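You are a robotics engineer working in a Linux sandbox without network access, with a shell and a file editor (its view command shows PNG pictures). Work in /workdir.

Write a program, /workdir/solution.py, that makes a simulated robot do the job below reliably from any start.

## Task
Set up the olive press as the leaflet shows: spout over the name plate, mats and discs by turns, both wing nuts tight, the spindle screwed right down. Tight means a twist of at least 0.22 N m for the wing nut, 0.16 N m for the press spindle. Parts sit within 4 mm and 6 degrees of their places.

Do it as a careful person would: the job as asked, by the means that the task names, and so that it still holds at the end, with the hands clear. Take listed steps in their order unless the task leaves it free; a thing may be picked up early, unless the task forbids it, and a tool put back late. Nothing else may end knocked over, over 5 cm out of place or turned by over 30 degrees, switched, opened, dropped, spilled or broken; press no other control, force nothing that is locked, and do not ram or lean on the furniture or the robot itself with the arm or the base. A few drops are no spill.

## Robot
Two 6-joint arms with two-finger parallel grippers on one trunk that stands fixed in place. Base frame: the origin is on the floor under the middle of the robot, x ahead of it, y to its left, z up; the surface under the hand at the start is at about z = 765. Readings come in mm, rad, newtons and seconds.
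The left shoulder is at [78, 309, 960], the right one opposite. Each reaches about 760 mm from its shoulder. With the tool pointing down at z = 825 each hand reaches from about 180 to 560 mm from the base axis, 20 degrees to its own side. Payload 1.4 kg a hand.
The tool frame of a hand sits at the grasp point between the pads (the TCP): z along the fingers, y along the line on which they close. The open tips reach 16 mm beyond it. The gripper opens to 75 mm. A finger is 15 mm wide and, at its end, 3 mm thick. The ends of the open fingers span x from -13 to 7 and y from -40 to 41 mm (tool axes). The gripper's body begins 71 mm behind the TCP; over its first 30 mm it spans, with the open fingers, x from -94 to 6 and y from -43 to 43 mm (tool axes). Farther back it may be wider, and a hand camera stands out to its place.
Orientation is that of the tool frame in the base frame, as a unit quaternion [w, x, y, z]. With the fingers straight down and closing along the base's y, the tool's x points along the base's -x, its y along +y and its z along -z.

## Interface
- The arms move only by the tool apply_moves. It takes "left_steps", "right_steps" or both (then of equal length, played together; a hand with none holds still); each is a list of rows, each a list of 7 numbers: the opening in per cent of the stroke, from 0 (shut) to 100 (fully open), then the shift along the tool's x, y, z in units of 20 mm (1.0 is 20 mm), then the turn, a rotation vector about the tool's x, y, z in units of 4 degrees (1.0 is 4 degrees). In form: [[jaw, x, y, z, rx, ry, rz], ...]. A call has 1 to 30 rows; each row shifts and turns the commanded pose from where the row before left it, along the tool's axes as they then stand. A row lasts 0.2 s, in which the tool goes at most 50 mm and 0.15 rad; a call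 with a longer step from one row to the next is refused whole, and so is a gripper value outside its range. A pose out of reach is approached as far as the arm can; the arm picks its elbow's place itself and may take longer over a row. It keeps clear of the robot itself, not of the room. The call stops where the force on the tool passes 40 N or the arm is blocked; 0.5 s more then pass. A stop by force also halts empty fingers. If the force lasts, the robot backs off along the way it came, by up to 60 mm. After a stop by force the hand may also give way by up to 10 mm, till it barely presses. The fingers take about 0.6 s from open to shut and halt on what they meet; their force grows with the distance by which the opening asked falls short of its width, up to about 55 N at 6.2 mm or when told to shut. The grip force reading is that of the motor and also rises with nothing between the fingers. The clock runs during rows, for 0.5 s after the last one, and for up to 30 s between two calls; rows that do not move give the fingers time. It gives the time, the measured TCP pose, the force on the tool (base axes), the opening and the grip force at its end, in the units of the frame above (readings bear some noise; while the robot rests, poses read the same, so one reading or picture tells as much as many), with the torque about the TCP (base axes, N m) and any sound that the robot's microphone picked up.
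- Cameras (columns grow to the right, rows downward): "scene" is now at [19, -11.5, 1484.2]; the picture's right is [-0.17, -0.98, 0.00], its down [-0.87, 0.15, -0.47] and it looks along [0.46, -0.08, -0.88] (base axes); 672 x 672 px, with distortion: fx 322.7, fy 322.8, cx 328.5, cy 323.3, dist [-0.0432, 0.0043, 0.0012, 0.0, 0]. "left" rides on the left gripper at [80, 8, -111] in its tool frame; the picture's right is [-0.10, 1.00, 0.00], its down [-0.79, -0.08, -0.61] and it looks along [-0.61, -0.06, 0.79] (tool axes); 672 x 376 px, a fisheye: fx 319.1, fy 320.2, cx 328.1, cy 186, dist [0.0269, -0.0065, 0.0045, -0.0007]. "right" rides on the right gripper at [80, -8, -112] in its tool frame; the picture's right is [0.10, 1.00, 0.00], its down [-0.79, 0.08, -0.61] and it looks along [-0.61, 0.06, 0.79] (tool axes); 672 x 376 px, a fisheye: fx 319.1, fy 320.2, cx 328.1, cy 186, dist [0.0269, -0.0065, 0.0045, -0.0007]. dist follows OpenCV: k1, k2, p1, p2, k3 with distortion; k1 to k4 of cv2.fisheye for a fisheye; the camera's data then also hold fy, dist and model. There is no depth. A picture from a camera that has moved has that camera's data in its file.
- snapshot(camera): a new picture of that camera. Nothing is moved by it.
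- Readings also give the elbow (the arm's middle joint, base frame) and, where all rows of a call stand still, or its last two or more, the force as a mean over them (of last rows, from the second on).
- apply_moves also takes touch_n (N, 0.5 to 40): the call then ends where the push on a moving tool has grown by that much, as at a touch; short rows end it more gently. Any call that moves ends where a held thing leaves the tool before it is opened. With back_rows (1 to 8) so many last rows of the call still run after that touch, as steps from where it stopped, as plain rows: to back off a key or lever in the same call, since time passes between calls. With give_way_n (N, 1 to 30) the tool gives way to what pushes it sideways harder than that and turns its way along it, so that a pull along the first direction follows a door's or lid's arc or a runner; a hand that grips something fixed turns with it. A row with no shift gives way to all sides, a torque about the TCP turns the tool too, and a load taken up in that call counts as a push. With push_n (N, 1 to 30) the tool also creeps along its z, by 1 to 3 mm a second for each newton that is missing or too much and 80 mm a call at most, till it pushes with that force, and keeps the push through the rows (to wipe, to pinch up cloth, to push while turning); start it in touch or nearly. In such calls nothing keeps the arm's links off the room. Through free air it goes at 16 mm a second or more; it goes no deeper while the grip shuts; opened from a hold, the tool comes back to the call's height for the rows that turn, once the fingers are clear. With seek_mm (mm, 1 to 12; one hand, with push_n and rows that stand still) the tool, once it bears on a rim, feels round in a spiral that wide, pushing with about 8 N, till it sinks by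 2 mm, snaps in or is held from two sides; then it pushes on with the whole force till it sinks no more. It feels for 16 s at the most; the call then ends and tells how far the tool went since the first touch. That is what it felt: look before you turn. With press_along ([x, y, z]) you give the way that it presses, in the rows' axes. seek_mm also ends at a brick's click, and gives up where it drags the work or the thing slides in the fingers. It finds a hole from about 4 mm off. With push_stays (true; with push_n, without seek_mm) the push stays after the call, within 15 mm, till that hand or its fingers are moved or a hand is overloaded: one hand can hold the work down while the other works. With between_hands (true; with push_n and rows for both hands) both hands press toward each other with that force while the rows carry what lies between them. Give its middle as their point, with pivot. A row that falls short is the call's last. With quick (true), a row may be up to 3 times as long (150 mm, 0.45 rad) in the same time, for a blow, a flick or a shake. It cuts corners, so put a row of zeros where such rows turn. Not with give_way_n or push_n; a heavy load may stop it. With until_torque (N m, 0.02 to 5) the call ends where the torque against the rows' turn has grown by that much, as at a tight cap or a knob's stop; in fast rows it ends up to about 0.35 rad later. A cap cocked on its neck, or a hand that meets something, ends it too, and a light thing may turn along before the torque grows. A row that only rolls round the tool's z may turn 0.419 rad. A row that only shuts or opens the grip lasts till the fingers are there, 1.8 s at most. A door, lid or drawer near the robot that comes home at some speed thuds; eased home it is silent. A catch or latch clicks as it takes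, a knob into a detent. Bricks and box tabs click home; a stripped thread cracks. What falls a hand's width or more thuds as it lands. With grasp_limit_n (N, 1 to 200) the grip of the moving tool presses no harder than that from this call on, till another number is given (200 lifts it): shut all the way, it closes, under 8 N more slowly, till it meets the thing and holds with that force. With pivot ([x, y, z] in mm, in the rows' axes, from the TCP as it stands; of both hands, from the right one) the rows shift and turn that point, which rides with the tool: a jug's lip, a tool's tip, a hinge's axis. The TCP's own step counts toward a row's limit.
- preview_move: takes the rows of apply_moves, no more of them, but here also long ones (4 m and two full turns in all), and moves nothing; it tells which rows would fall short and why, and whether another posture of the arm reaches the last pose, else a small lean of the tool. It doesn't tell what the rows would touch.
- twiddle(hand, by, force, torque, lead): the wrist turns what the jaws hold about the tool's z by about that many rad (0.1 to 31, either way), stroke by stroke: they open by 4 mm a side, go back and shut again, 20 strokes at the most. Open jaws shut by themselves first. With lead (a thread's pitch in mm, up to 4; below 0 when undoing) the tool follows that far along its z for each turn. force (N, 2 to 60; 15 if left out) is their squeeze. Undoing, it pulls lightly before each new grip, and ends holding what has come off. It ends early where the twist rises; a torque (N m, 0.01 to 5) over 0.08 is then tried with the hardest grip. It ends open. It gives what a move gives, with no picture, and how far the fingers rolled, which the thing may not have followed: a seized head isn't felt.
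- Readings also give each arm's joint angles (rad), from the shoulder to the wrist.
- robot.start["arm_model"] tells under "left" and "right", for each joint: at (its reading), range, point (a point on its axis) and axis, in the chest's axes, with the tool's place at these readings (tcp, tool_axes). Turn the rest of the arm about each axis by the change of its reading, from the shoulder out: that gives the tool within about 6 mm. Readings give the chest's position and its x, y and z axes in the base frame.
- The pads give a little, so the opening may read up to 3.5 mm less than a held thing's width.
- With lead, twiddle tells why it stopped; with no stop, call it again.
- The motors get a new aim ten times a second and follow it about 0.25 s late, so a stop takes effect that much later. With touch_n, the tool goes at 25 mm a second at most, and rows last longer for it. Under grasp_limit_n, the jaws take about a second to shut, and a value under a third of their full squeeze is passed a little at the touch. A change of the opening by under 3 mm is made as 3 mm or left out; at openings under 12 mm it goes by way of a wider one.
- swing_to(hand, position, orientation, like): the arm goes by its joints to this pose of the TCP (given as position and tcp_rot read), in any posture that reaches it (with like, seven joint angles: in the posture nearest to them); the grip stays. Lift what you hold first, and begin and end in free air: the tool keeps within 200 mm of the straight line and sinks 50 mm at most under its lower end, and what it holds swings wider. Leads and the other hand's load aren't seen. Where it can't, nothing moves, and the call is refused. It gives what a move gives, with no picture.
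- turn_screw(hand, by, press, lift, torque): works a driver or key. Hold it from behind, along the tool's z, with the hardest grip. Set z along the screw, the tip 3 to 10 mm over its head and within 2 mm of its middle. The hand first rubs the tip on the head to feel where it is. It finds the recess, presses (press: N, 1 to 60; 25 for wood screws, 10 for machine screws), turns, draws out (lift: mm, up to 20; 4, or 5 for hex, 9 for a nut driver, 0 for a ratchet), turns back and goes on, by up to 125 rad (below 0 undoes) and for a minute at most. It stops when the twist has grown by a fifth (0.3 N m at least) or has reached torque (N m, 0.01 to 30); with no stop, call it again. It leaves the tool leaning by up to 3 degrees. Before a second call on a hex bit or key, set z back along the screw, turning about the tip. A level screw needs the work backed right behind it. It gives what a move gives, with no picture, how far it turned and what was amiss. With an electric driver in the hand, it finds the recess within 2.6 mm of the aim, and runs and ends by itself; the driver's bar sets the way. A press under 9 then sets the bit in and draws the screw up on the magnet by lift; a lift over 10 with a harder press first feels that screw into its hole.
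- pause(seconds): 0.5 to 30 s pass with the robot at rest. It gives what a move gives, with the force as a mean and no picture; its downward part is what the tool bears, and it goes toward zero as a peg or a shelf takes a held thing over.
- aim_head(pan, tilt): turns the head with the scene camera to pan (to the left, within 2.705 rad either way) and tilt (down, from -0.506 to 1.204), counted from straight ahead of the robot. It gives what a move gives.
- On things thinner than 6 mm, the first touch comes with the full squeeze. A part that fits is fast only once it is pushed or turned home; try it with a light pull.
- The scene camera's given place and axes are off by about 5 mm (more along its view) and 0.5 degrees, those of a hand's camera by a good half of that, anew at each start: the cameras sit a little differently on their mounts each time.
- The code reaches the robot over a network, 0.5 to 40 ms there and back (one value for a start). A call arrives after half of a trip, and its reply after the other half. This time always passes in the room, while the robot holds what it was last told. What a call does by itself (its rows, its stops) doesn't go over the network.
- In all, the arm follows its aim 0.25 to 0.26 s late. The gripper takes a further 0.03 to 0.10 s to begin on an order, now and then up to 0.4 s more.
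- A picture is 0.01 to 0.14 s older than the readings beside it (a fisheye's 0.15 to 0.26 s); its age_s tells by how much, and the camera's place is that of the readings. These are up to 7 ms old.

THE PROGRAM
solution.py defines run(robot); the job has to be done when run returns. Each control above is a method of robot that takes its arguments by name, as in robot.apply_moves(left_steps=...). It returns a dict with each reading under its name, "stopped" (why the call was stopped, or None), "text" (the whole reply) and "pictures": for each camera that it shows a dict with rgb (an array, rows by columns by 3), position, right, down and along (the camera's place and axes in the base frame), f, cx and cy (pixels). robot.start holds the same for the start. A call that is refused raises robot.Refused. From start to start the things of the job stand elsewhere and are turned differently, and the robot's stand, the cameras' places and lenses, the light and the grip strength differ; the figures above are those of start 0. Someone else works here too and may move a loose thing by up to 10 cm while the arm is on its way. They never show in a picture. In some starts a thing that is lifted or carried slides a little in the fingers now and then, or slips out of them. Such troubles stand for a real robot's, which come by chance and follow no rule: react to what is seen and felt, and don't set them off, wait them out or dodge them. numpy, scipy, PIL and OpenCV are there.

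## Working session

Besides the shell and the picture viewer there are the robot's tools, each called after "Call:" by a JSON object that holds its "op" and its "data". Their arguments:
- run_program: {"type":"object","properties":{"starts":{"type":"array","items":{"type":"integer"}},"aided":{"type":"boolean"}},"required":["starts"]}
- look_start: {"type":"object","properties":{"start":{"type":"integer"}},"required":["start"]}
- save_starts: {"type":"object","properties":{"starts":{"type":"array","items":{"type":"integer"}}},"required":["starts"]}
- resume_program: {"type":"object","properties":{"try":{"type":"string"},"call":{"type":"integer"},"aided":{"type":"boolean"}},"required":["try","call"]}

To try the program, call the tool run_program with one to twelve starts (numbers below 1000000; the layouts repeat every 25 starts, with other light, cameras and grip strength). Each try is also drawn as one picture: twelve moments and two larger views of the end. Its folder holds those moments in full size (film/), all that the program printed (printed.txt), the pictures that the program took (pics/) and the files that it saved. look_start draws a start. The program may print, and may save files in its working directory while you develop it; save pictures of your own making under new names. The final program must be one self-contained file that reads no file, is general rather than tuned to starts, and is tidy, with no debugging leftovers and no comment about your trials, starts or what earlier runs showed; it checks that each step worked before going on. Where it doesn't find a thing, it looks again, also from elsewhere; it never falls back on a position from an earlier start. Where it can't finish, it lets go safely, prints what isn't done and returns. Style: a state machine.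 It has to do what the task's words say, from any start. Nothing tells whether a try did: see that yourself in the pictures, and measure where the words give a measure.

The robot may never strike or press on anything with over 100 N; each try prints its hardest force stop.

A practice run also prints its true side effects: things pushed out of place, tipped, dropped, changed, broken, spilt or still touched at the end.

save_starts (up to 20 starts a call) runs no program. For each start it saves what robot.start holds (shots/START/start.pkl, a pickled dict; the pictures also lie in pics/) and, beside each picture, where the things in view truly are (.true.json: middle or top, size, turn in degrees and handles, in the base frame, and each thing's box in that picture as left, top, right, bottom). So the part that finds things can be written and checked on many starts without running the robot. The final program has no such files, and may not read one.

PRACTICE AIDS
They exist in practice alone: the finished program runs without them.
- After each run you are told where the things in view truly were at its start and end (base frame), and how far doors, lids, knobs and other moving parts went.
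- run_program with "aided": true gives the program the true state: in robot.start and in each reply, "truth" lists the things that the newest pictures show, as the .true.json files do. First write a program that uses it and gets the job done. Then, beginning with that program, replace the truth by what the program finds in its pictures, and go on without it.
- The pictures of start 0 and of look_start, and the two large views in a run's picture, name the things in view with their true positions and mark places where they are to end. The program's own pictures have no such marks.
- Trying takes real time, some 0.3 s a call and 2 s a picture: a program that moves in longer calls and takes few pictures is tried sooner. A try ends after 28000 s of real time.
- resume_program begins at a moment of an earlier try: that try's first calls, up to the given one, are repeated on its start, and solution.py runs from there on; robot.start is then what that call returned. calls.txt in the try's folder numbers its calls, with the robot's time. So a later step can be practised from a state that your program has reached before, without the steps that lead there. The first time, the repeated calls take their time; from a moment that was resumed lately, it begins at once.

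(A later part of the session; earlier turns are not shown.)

Call:
{"op": "run_program", "data": {"starts": [253,226,227,231,233,238,239,242,243,247], "aided": false}}

```text
start 253: the program ran to its end; ended at 3300 s after 1301 calls; force stops 0; side effects: none; picture: runs/049_start253/film.png
truly, at the start (base frame, mm): olive press base middle [511.0, -60.0, 846.0], turned -90.0 degrees; oil pan middle [349.0, 230.0, 783.0], turned -21.0 degrees; centre pin middle [345.0, 124.0, 809.0], turned -91.0 degrees; steel disc middle [535.0, 125.0, 787.0], turned -91.0 degrees; filled olive mat middle [435.0, 127.0, 791.0], turned -91.0 degrees; steel disc middle [447.0, 227.0, 787.0], turned -91.0 degrees; filled olive mat middle [542.0, 225.0, 791.0], turned -91.0 degrees; filled olive mat middle [426.0, -238.0, 791.0], turned -91.0 degrees; cross beam middle [251.0, -340.0, 781.0], turned -92.0 degrees; pressing block middle [529.0, -357.0, 786.0], turned -91.0 degrees; wing nut middle [392.0, -327.0, 784.0], turned 99.0 degrees; wing nut middle [406.0, -395.0, 784.0], turned -112.0 degrees; press spindle middle [531.0, -250.0, 803.0], turned -81.0 degrees; press part tray middle [430.0, -308.0, 780.0], turned -91.0 degrees; press part tray middle [441.0, 192.0, 778.0], turned -91.0 degrees; wire napkin holder middle [630.0, 545.0, 811.0], turned 166.0 degrees
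truly, at the end (base frame, mm): olive press base middle [511.0, -60.0, 846.0], turned -90.0 degrees; oil pan middle [496.0, -60.0, 807.0], turned -90.0 degrees; steel disc middle [512.0, -61.0, 826.0], turned -154.0 degrees; filled olive mat middle [512.0, -59.0, 835.0], turned -172.0 degrees; steel disc middle [511.0, -61.0, 844.0], turned -170.0 degrees; filled olive mat middle [512.0, -60.0, 853.0], turned 164.0 degrees; filled olive mat middle [511.0, -60.0, 817.0], turned -152.0 degrees; cross beam middle [510.0, -59.0, 907.0], turned 90.0 degrees; pressing block middle [511.0, -60.0, 873.0], turned -11.0 degrees; wing nut middle [511.0, 15.0, 928.0], turned -156.0 degrees; wing nut middle [510.0, -135.0, 928.0], turned -123.0 degrees; press spindle middle [510.0, -59.0, 918.0], turned -100.0 degrees; press part tray middle [430.0, -308.0, 780.0], turned -91.0 degrees; press part tray middle [441.0, 192.0, 778.0], turned -91.0 degrees; wire napkin holder middle [630.0, 545.0, 811.0], turned 166.0 degrees; white napkin middle [630.0, 545.0, 778.0], its own corners [[723.0, 600.0, 777.0], [717.0, 602.0, 778.0], [718.0, 597.0, 779.0], [718.0, 595.0, 780.0]], 27% lying open
Setback with the pan: stopped in row 11 (left hand): the held thing left the tool; the commanded pose is now the measured one.
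Setback with the mat: stopped in row 7 (right hand): the held thing left the tool; the commanded pose is now the measured one.
Setback with the nut: the fingers shut to 0 mm, not 20.
Setback with the nut: it is not where it was.
The press is set up.

start 226: the program ran to its end; ended at 3429 s after 1347 calls; force stops 0; side effects: none; picture: runs/049_start226/film.png
truly, at the start (base frame, mm): olive press base middle [511.0, -60.0, 846.0], turned -90.0 degrees; oil pan middle [333.0, 232.0, 783.0], turned -20.0 degrees; centre pin middle [330.0, 126.0, 809.0], turned -90.0 degrees; steel disc middle [520.0, 129.0, 787.0], turned -90.0 degrees; filled olive mat middle [420.0, 130.0, 791.0], turned -90.0 degrees; steel disc middle [431.0, 230.0, 787.0], turned -90.0 degrees; filled olive mat middle [526.0, 229.0, 791.0], turned -90.0 degrees; filled olive mat middle [426.0, -238.0, 791.0], turned -91.0 degrees; cross beam middle [330.0, -306.0, 791.0], turned -91.0 degrees; pressing block middle [640.0, -352.0, 778.0], turned -125.0 degrees; wing nut middle [465.0, -325.0, 784.0], turned -70.0 degrees; wing nut middle [383.0, -398.0, 784.0], turned -127.0 degrees; press spindle middle [531.0, -250.0, 803.0], turned -81.0 degrees; press part tray middle [430.0, -308.0, 780.0], turned -91.0 degrees; press part tray middle [426.0, 195.0, 778.0], turned -90.0 degrees; wire napkin holder middle [630.0, 545.0, 811.0], turned 166.0 degrees
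truly, at the end (base frame, mm): olive press base middle [511.0, -60.0, 846.0], turned -90.0 degrees; oil pan middle [496.0, -60.0, 807.0], turned -90.0 degrees; steel disc middle [510.0, -59.0, 844.0], turned -69.0 degrees; filled olive mat middle [509.0, -60.0, 835.0], turned -51.0 degrees; steel disc middle [510.0, -60.0, 826.0], turned -130.0 degrees; filled olive mat middle [509.0, -61.0, 853.0], turned -157.0 degrees; filled olive mat middle [509.0, -59.0, 817.0], turned -22.0 degrees; cross beam middle [511.0, -61.0, 907.0], turned -89.0 degrees; pressing block middle [510.0, -60.0, 873.0], turned -135.0 degrees; wing nut middle [511.0, -135.0, 928.0], turned 2.0 degrees; wing nut middle [511.0, 15.0, 928.0], turned -115.0 degrees; press spindle middle [511.0, -61.0, 918.0], turned -110.0 degrees; press part tray middle [429.0, -308.0, 780.0], turned -91.0 degrees; press part tray middle [425.0, 195.0, 778.0], turned -91.0 degrees; wire napkin holder middle [630.0, 545.0, 811.0], turned 166.0 degrees; white napkin middle [630.0, 545.0, 778.0], its own corners [[723.0, 600.0, 777.0], [717.0, 602.0, 778.0], [718.0, 597.0, 779.0], [718.0, 595.0, 780.0]], 27% lying open
Setback with the beam: it does not go onto the base.
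Setback with the nut: it is not where it was.
The press is set up.

start 227: the program ran to its end; ended at 3279 s after 1311 calls; force stops 0; side effects: none; picture: runs/049_start227/film.png
truly, at the start (base frame, mm): olive press base middle [511.0, -60.0, 846.0], turned -90.0 degrees; oil pan middle [344.0, 237.0, 783.0], turned -19.0 degrees; centre pin middle [343.0, 131.0, 809.0], turned -89.0 degrees; steel disc middle [533.0, 138.0, 787.0], turned -89.0 degrees; filled olive mat middle [433.0, 137.0, 791.0], turned -89.0 degrees; steel disc middle [442.0, 237.0, 787.0], turned -89.0 degrees; filled olive mat middle [537.0, 238.0, 791.0], turned -89.0 degrees; filled olive mat middle [426.0, -238.0, 791.0], turned -91.0 degrees; cross beam middle [313.0, -327.0, 791.0], turned 77.0 degrees; pressing block middle [616.0, -320.0, 778.0], turned -175.0 degrees; wing nut middle [389.0, -307.0, 784.0], turned 91.0 degrees; wing nut middle [485.0, -406.0, 784.0], turned 167.0 degrees; press spindle middle [531.0, -250.0, 803.0], turned -81.0 degrees; press part tray middle [430.0, -308.0, 780.0], turned -91.0 degrees; press part tray middle [438.0, 202.0, 778.0], turned -89.0 degrees; wire napkin holder middle [630.0, 545.0, 811.0], turned 166.0 degrees
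truly, at the end (base frame, mm): olive press base middle [511.0, -60.0, 846.0], turned -90.0 degrees; oil pan middle [496.0, -60.0, 807.0], turned -90.0 degrees; steel disc middle [511.0, -59.0, 844.0], turned -127.0 degrees; filled olive mat middle [510.0, -59.0, 835.0], turned -157.0 degrees; steel disc middle [511.0, -59.0, 826.0], turned -145.0 degrees; filled olive mat middle [511.0, -60.0, 853.0], turned -28.0 degrees; filled olive mat middle [512.0, -59.0, 817.0], turned -163.0 degrees; cross beam middle [511.0, -60.0, 907.0], turned 90.0 degrees; pressing block middle [512.0, -59.0, 873.0], turned -174.0 degrees; wing nut middle [511.0, 15.0, 928.0], turned 164.0 degrees; wing nut middle [511.0, -135.0, 928.0], turned -122.0 degrees; press spindle middle [511.0, -60.0, 918.0], turned -110.0 degrees; press part tray middle [430.0, -308.0, 780.0], turned -91.0 degrees; press part tray middle [438.0, 202.0, 778.0], turned -89.0 degrees; wire napkin holder middle [630.0, 545.0, 811.0], turned 166.0 degrees; white napkin middle [630.0, 545.0, 778.0], its own corners [[723.0, 600.0, 777.0], [717.0, 602.0, 778.0], [718.0, 597.0, 779.0], [718.0, 595.0, 780.0]], 27% lying open
The press is set up.

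start 231: the program ran to its end; ended at 3490 s after 1403 calls; force stops 0; side effects: none; picture: runs/049_start231/film.png
truly, at the start (base frame, mm): olive press base middle [511.0, -60.0, 846.0], turned -90.0 degrees; oil pan middle [332.0, 228.0, 783.0], turned -20.0 degrees; centre pin middle [330.0, 122.0, 809.0], turned -90.0 degrees; steel disc middle [520.0, 128.0, 787.0], turned -90.0 degrees; filled olive mat middle [420.0, 127.0, 791.0], turned -90.0 degrees; steel disc middle [430.0, 227.0, 787.0], turned -90.0 degrees; filled olive mat middle [525.0, 228.0, 791.0], turned -90.0 degrees; filled olive mat middle [426.0, -238.0, 791.0], turned -91.0 degrees; cross beam middle [330.0, -306.0, 791.0], turned -91.0 degrees; pressing block middle [632.0, -361.0, 778.0], turned -59.0 degrees; wing nut middle [443.0, -323.0, 784.0], turned 30.0 degrees; wing nut middle [422.0, -412.0, 784.0], turned 166.0 degrees; press spindle middle [577.0, -231.0, 786.0], turned -59.0 degrees; press part tray middle [430.0, -308.0, 780.0], turned -91.0 degrees; press part tray middle [425.0, 192.0, 778.0], turned -90.0 degrees; wire napkin holder middle [630.0, 545.0, 811.0], turned 166.0 degrees
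truly, at the end (base frame, mm): olive press base middle [511.0, -60.0, 846.0], turned -90.0 degrees; oil pan middle [496.0, -60.0, 807.0], turned -90.0 degrees; steel disc middle [512.0, -59.0, 826.0], turned -100.0 degrees; filled olive mat middle [512.0, -58.0, 835.0], turned -48.0 degrees; steel disc middle [512.0, -58.0, 844.0], turned -130.0 degrees; filled olive mat middle [512.0, -58.0, 853.0], turned -40.0 degrees; filled olive mat middle [511.0, -59.0, 817.0], turned -51.0 degrees; cross beam middle [510.0, -60.0, 907.0], turned -90.0 degrees; pressing block middle [511.0, -58.0, 873.0], turned 33.0 degrees; wing nut middle [511.0, 15.0, 928.0], turned 23.0 degrees; wing nut middle [511.0, -135.0, 928.0], turned -135.0 degrees; press spindle middle [510.0, -60.0, 918.0], turned 114.0 degrees; press part tray middle [430.0, -308.0, 780.0], turned -91.0 degrees; press part tray middle [425.0, 192.0, 778.0], turned -90.0 degrees; wire napkin holder middle [630.0, 545.0, 811.0], turned 166.0 degrees; white napkin middle [630.0, 545.0, 778.0], its own corners [[723.0, 600.0, 777.0], [717.0, 602.0, 778.0], [718.0, 597.0, 779.0], [718.0, 595.0, 780.0]], 27% lying open
Setback with the block: it is not where it was.
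Setback with the block: the fingers shut to 0 mm, not 56.
Setback with the block: it is not where it was.
Setback with the block: it does not go onto the pin.
The press is set up.

start 233: the program ran to its end; ended at 2944 s after 1146 calls; force stops 0; side effects: none; picture: runs/049_start233/film.png
truly, at the start (base frame, mm): olive press base middle [511.0, -60.0, 846.0], turned -90.0 degrees; oil pan middle [350.0, 234.0, 783.0], turned -20.0 degrees; centre pin middle [348.0, 128.0, 809.0], turned -90.0 degrees; steel disc middle [538.0, 133.0, 787.0], turned -90.0 degrees; filled olive mat middle [438.0, 133.0, 791.0], turned -90.0 degrees; steel disc middle [448.0, 233.0, 787.0], turned -90.0 degrees; filled olive mat middle [543.0, 233.0, 791.0], turned -90.0 degrees; filled olive mat middle [426.0, -238.0, 791.0], turned -91.0 degrees; cross beam middle [328.0, -279.0, 791.0], turned 103.0 degrees; pressing block middle [529.0, -357.0, 786.0], turned -91.0 degrees; wing nut middle [415.0, -316.0, 784.0], turned -21.0 degrees; wing nut middle [467.0, -372.0, 784.0], turned 108.0 degrees; press spindle middle [531.0, -250.0, 803.0], turned -81.0 degrees; press part tray middle [430.0, -308.0, 780.0], turned -91.0 degrees; press part tray middle [443.0, 198.0, 778.0], turned -90.0 degrees; wire napkin holder middle [630.0, 545.0, 811.0], turned 166.0 degrees
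truly, at the end (base frame, mm): olive press base middle [511.0, -60.0, 846.0], turned -90.0 degrees; oil pan middle [496.0, -60.0, 807.0], turned -89.0 degrees; steel disc middle [510.0, -59.0, 826.0], turned -80.0 degrees; filled olive mat middle [510.0, -61.0, 835.0], turned -152.0 degrees; steel disc middle [511.0, -59.0, 844.0], turned -161.0 degrees; filled olive mat middle [511.0, -60.0, 853.0], turned 171.0 degrees; filled olive mat middle [510.0, -59.0, 817.0], turned -82.0 degrees; cross beam middle [510.0, -61.0, 907.0], turned -90.0 degrees; pressing block middle [510.0, -60.0, 873.0], turned -42.0 degrees; wing nut middle [511.0, 15.0, 928.0], turned 17.0 degrees; wing nut middle [511.0, -135.0, 928.0], turned -125.0 degrees; press spindle middle [510.0, -61.0, 918.0], turned -130.0 degrees; press part tray middle [430.0, -308.0, 780.0], turned -91.0 degrees; press part tray middle [443.0, 198.0, 778.0], turned -90.0 degrees; wire napkin holder middle [630.0, 545.0, 811.0], turned 166.0 degrees; white napkin middle [630.0, 545.0, 778.0], its own corners [[723.0, 600.0, 777.0], [717.0, 602.0, 778.0], [718.0, 597.0, 779.0], [718.0, 595.0, 780.0]], 27% lying open
The press is set up.

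start 238: the program ran to its end; ended at 3170 s after 1259 calls; force stops 0; side effects: none; picture: runs/049_start238/film.png
truly, at the start (base frame, mm): olive press base middle [511.0, -60.0, 846.0], turned -90.0 degrees; oil pan middle [335.0, 239.0, 783.0], turned -19.0 degrees; centre pin middle [336.0, 133.0, 809.0], turned -89.0 degrees; steel disc middle [525.0, 142.0, 787.0], turned -89.0 degrees; filled olive mat middle [425.0, 140.0, 791.0], turned -89.0 degrees; steel disc middle [433.0, 240.0, 787.0], turned -89.0 degrees; filled olive mat middle [528.0, 242.0, 791.0], turned -89.0 degrees; filled olive mat middle [426.0, -238.0, 791.0], turned -91.0 degrees; cross beam middle [290.0, -352.0, 788.0], turned 93.0 degrees; pressing block middle [546.0, -322.0, 786.0], turned -163.0 degrees; wing nut middle [437.0, -316.0, 784.0], turned 144.0 degrees; wing nut middle [369.0, -331.0, 784.0], turned 143.0 degrees; press spindle middle [557.0, -225.0, 803.0], turned 25.0 degrees; press part tray middle [430.0, -308.0, 780.0], turned -91.0 degrees; press part tray middle [429.0, 205.0, 778.0], turned -89.0 degrees; wire napkin holder middle [630.0, 545.0, 811.0], turned 166.0 degrees
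truly, at the end (base frame, mm): olive press base middle [511.0, -60.0, 846.0], turned -90.0 degrees; oil pan middle [495.0, -60.0, 807.0], turned -91.0 degrees; steel disc middle [511.0, -60.0, 826.0], turned -169.0 degrees; filled olive mat middle [510.0, -60.0, 835.0], turned -164.0 degrees; steel disc middle [511.0, -60.0, 844.0], turned 158.0 degrees; filled olive mat middle [510.0, -60.0, 853.0], turned -124.0 degrees; filled olive mat middle [510.0, -60.0, 817.0], turned -171.0 degrees; cross beam middle [510.0, -60.0, 907.0], turned -91.0 degrees; pressing block middle [510.0, -59.0, 873.0], turned -92.0 degrees; wing nut middle [511.0, 15.0, 928.0], turned -160.0 degrees; wing nut middle [510.0, -135.0, 928.0], turned -126.0 degrees; press spindle middle [510.0, -60.0, 918.0], turned 49.0 degrees; press part tray middle [430.0, -308.0, 780.0], turned -91.0 degrees; press part tray middle [429.0, 205.0, 778.0], turned -89.0 degrees; wire napkin holder middle [630.0, 545.0, 811.0], turned 166.0 degrees; white napkin middle [630.0, 545.0, 778.0], its own corners [[723.0, 600.0, 777.0], [717.0, 602.0, 778.0], [718.0, 597.0, 779.0], [718.0, 595.0, 780.0]], 27% lying open
Setback with the pan: stopped in row 16 (left hand): the held thing left the tool; the commanded pose is now the measured one.
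The press is set up.

start 239: the program ran to its end; ended at 3309 s after 1289 calls; force stops 0; side effects: none; picture: runs/049_start239/film.png
truly, at the start (base frame, mm): olive press base middle [511.0, -60.0, 846.0], turned -90.0 degrees; oil pan middle [339.0, 231.0, 783.0], turned -18.0 degrees; centre pin middle [341.0, 125.0, 809.0], turned -88.0 degrees; steel disc middle [530.0, 137.0, 787.0], turned -88.0 degrees; filled olive mat middle [430.0, 133.0, 791.0], turned -88.0 degrees; steel disc middle [437.0, 234.0, 787.0], turned -88.0 degrees; filled olive mat middle [532.0, 237.0, 791.0], turned -88.0 degrees; filled olive mat middle [426.0, -238.0, 791.0], turned -91.0 degrees; cross beam middle [330.0, -306.0, 791.0], turned -91.0 degrees; pressing block middle [628.0, -360.0, 778.0], turned 161.0 degrees; wing nut middle [391.0, -316.0, 784.0], turned 151.0 degrees; wing nut middle [406.0, -408.0, 785.0], turned -86.0 degrees; press spindle middle [570.0, -215.0, 786.0], turned -54.0 degrees; press part tray middle [433.0, 198.0, 778.0], turned -88.0 degrees; press part tray middle [430.0, -308.0, 780.0], turned -91.0 degrees
truly, at the end (base frame, mm): olive press base middle [512.0, -60.0, 846.0], turned -90.0 degrees; oil pan middle [496.0, -59.0, 807.0], turned -91.0 degrees; steel disc middle [511.0, -59.0, 844.0], turned -136.0 degrees; filled olive mat middle [511.0, -60.0, 835.0], turned -37.0 degrees; steel disc middle [511.0, -60.0, 826.0], turned -118.0 degrees; filled olive mat middle [510.0, -60.0, 853.0], turned -118.0 degrees; filled olive mat middle [511.0, -59.0, 817.0], turned -62.0 degrees; cross beam middle [512.0, -60.0, 907.0], turned -89.0 degrees; pressing block middle [510.0, -58.0, 873.0], turned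 -118.0 degrees; wing nut middle [512.0, 15.0, 928.0], turned -159.0 degrees; wing nut middle [512.0, -135.0, 928.0], turned -125.0 degrees; press spindle middle [512.0, -60.0, 918.0], turned 119.0 degrees; press part tray middle [430.0, -308.0, 780.0], turned -91.0 degrees; press part tray middle [433.0, 198.0, 778.0], turned -88.0 degrees; wire napkin holder middle [630.0, 545.0, 811.0], turned 166.0 degrees; white napkin middle [630.0, 545.0, 778.0], its own corners [[723.0, 600.0, 777.0], [717.0, 602.0, 778.0], [718.0, 597.0, 779.0], [718.0, 595.0, 780.0]], 27% lying open
The press is set up.

start 242: the program ran to its end; ended at 3208 s after 1270 calls; force stops 0; side effects: none; picture: runs/049_start242/film.png
truly, at the start (base frame, mm): olive press base middle [511.0, -60.0, 846.0], turned -90.0 degrees; oil pan middle [338.0, 232.0, 783.0], turned -22.0 degrees; centre pin middle [333.0, 126.0, 809.0], turned -92.0 degrees; steel disc middle [523.0, 125.0, 787.0], turned -92.0 degrees; filled olive mat middle [423.0, 128.0, 791.0], turned -92.0 degrees; steel disc middle [436.0, 228.0, 787.0], turned -92.0 degrees; filled olive mat middle [531.0, 225.0, 791.0], turned -92.0 degrees; filled olive mat middle [426.0, -238.0, 791.0], turned -91.0 degrees; cross beam middle [330.0, -306.0, 791.0], turned -91.0 degrees; pressing block middle [626.0, -346.0, 778.0], turned 173.0 degrees; wing nut middle [399.0, -311.0, 784.0], turned 95.0 degrees; wing nut middle [450.0, -358.0, 784.0], turned 7.0 degrees; press spindle middle [556.0, -231.0, 785.0], turned -167.0 degrees; press part tray middle [430.0, -308.0, 780.0], turned -91.0 degrees; press part tray middle [430.0, 193.0, 778.0], turned -92.0 degrees; olive press leaflet middle [728.0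, -46.0, 898.0], turned -93.0 degrees
truly, at the end (base frame, mm): olive press base middle [511.0, -60.0, 846.0], turned -90.0 degrees; oil pan middle [497.0, -60.0, 807.0], turned -90.0 degrees; steel disc middle [512.0, -61.0, 826.0], turned -134.0 degrees; filled olive mat middle [512.0, -60.0, 835.0], turned -102.0 degrees; steel disc middle [512.0, -61.0, 844.0], turned 138.0 degrees; filled olive mat middle [511.0, -61.0, 853.0], turned 138.0 degrees; filled olive mat middle [511.0, -61.0, 817.0], turned -21.0 degrees; cross beam middle [512.0, -61.0, 907.0], turned -90.0 degrees; pressing block middle [512.0, -61.0, 873.0], turned -87.0 degrees; wing nut middle [511.0, -135.0, 928.0], turned 54.0 degrees; wing nut middle [511.0, 15.0, 928.0], turned 66.0 degrees; press spindle middle [512.0, -61.0, 918.0], turned 129.0 degrees; press part tray middle [430.0, -308.0, 780.0], turned -91.0 degrees; press part tray middle [430.0, 193.0, 778.0], turned -92.0 degrees; wire napkin holder middle [630.0, 545.0, 811.0], turned 166.0 degrees; white napkin middle [630.0, 545.0, 778.0], its own corners [[723.0, 600.0, 777.0], [717.0, 602.0, 778.0], [718.0, 597.0, 779.0], [718.0, 595.0, 780.0]], 27% lying open
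The press is set up.

start 243: the program ran to its end; ended at 3145 s after 1228 calls; force stops 0; side effects: none; picture: runs/049_start243/film.png
truly, at the start (base frame, mm): olive press base middle [511.0, -60.0, 846.0], turned -90.0 degrees; oil pan middle [339.0, 225.0, 783.0], turned -18.0 degrees; centre pin middle [340.0, 119.0, 809.0], turned -88.0 degrees; steel disc middle [530.0, 130.0, 787.0], turned -88.0 degrees; filled olive mat middle [430.0, 127.0, 791.0], turned -88.0 degrees; steel disc middle [437.0, 227.0, 787.0], turned -88.0 degrees; filled olive mat middle [532.0, 230.0, 791.0], turned -88.0 degrees; filled olive mat middle [423.0, -239.0, 791.0], turned -90.0 degrees; cross beam middle [307.0, -378.0, 790.0], turned 100.0 degrees; pressing block middle [607.0, -342.0, 778.0], turned -148.0 degrees; wing nut middle [383.0, -319.0, 784.0], turned -75.0 degrees; wing nut middle [383.0, -405.0, 784.0], turned 115.0 degrees; press spindle middle [548.0, -224.0, 803.0], turned 127.0 degrees; press part tray middle [433.0, 192.0, 778.0], turned -88.0 degrees; press part tray middle [428.0, -309.0, 780.0], turned -90.0 degrees
truly, at the end (base frame, mm): olive press base middle [511.0, -60.0, 846.0], turned -90.0 degrees; oil pan middle [496.0, -60.0, 807.0], turned -89.0 degrees; steel disc middle [511.0, -61.0, 844.0], turned -85.0 degrees; filled olive mat middle [511.0, -61.0, 835.0], turned -39.0 degrees; steel disc middle [512.0, -60.0, 826.0], turned -56.0 degrees; filled olive mat middle [511.0, -60.0, 853.0], turned -119.0 degrees; filled olive mat middle [511.0, -60.0, 817.0], turned -90.0 degrees; cross beam middle [511.0, -60.0, 907.0], turned -90.0 degrees; pressing block middle [511.0, -59.0, 873.0], turned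 -117.0 degrees; wing nut middle [511.0, 15.0, 928.0], turned 22.0 degrees; wing nut middle [511.0, -135.0, 928.0], turned -175.0 degrees; press spindle middle [511.0, -60.0, 918.0], turned -140.0 degrees; press part tray middle [428.0, -309.0, 780.0], turned -90.0 degrees; press part tray middle [433.0, 192.0, 778.0], turned -88.0 degrees; wire napkin holder middle [630.0, 545.0, 811.0], turned 166.0 degrees; white napkin middle [630.0, 545.0, 778.0], its own corners [[723.0, 600.0, 777.0], [717.0, 602.0, 778.0], [718.0, 597.0, 779.0], [718.0, 595.0, 780.0]], 27% lying open
The press is set up.

start 247: the program ran to its end; ended at 3266 s after 1280 calls; force stops 0; side effects: none; picture: runs/049_start247/film.png
truly, at the start (base frame, mm): olive press base middle [511.0, -60.0, 846.0], turned -90.0 degrees; oil pan middle [349.0, 230.0, 783.0], turned -21.0 degrees; centre pin middle [345.0, 124.0, 809.0], turned -91.0 degrees; steel disc middle [535.0, 125.0, 787.0], turned -91.0 degrees; filled olive mat middle [435.0, 127.0, 791.0], turned -91.0 degrees; steel disc middle [447.0, 227.0, 787.0], turned -91.0 degrees; filled olive mat middle [542.0, 225.0, 791.0], turned -91.0 degrees; filled olive mat middle [426.0, -238.0, 791.0], turned -91.0 degrees; cross beam middle [330.0, -306.0, 791.0], turned -91.0 degrees; pressing block middle [544.0, -335.0, 786.0], turned 2.0 degrees; wing nut middle [407.0, -340.0, 784.0], turned -49.0 degrees; wing nut middle [467.0, -372.0, 784.0], turned 1.0 degrees; press spindle middle [575.0, -219.0, 786.0], turned -80.0 degrees; press part tray middle [430.0, -308.0, 780.0], turned -91.0 degrees; press part tray middle [441.0, 192.0, 778.0], turned -91.0 degrees; wire napkin holder middle [630.0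, 545.0, 811.0], turned 166.0 degrees
truly, at the end (base frame, mm): olive press base middle [511.0, -60.0, 846.0], turned -90.0 degrees; oil pan middle [496.0, -60.0, 807.0], turned -90.0 degrees; steel disc middle [512.0, -60.0, 826.0], turned -107.0 degrees; filled olive mat middle [511.0, -60.0, 835.0], turned -162.0 degrees; steel disc middle [511.0, -61.0, 844.0], turned 179.0 degrees; filled olive mat middle [510.0, -59.0, 853.0], turned -112.0 degrees; filled olive mat middle [511.0, -59.0, 817.0], turned -31.0 degrees; cross beam middle [511.0, -59.0, 907.0], turned -90.0 degrees; pressing block middle [511.0, -59.0, 873.0], turned 102.0 degrees; wing nut middle [511.0, -135.0, 928.0], turned 10.0 degrees; wing nut middle [511.0, 15.0, 928.0], turned 26.0 degrees; press spindle middle [511.0, -59.0, 918.0], turned 133.0 degrees; press part tray middle [430.0, -308.0, 780.0], turned -91.0 degrees; press part tray middle [441.0, 192.0, 778.0], turned -91.0 degrees; wire napkin holder middle [630.0, 545.0, 811.0], turned 166.0 degrees; white napkin middle [630.0, 545.0, 778.0], its own corners [[723.0, 600.0, 777.0], [717.0, 602.0, 778.0], [718.0, 597.0, 779.0], [718.0, 595.0, 780.0]], 27% lying open
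The press is set up.
```

```bash
cd /workdir && cmp solution.py runs/049_start253/solution.py && cmp solution.py tmp/final_049.py && echo same && grep -c -i -E "harness|chaos|truth|pickle|open\(" solution.py; for r in runs/049_*; do echo $r $(grep -c Setback $r/printed.txt) $(tail -1 $r/printed.txt); done
```

```text
same
0
runs/049_start226 2 The press is set up.
runs/049_start227 0 The press is set up.
runs/049_start231 4 The press is set up.
runs/049_start233 0 The press is set up.
runs/049_start238 1 The press is set up.
runs/049_start239 0 The press is set up.
runs/049_start242 0 The press is set up.
runs/049_start243 0 The press is set up.
runs/049_start247 0 The press is set up.
runs/049_start253 4 The press is set up.
```

View /workdir/runs/049_start253/film.png

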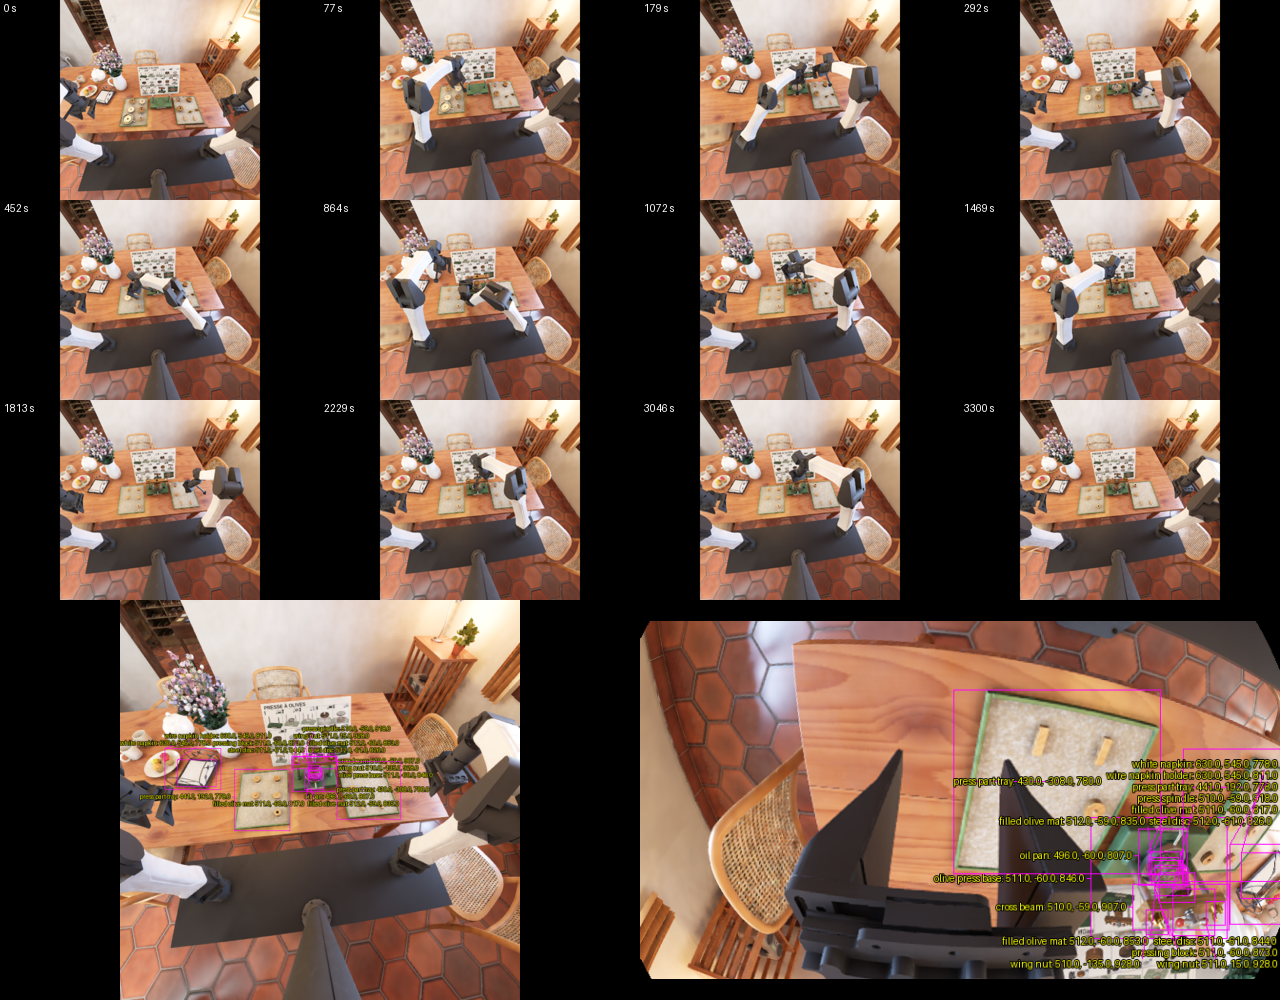

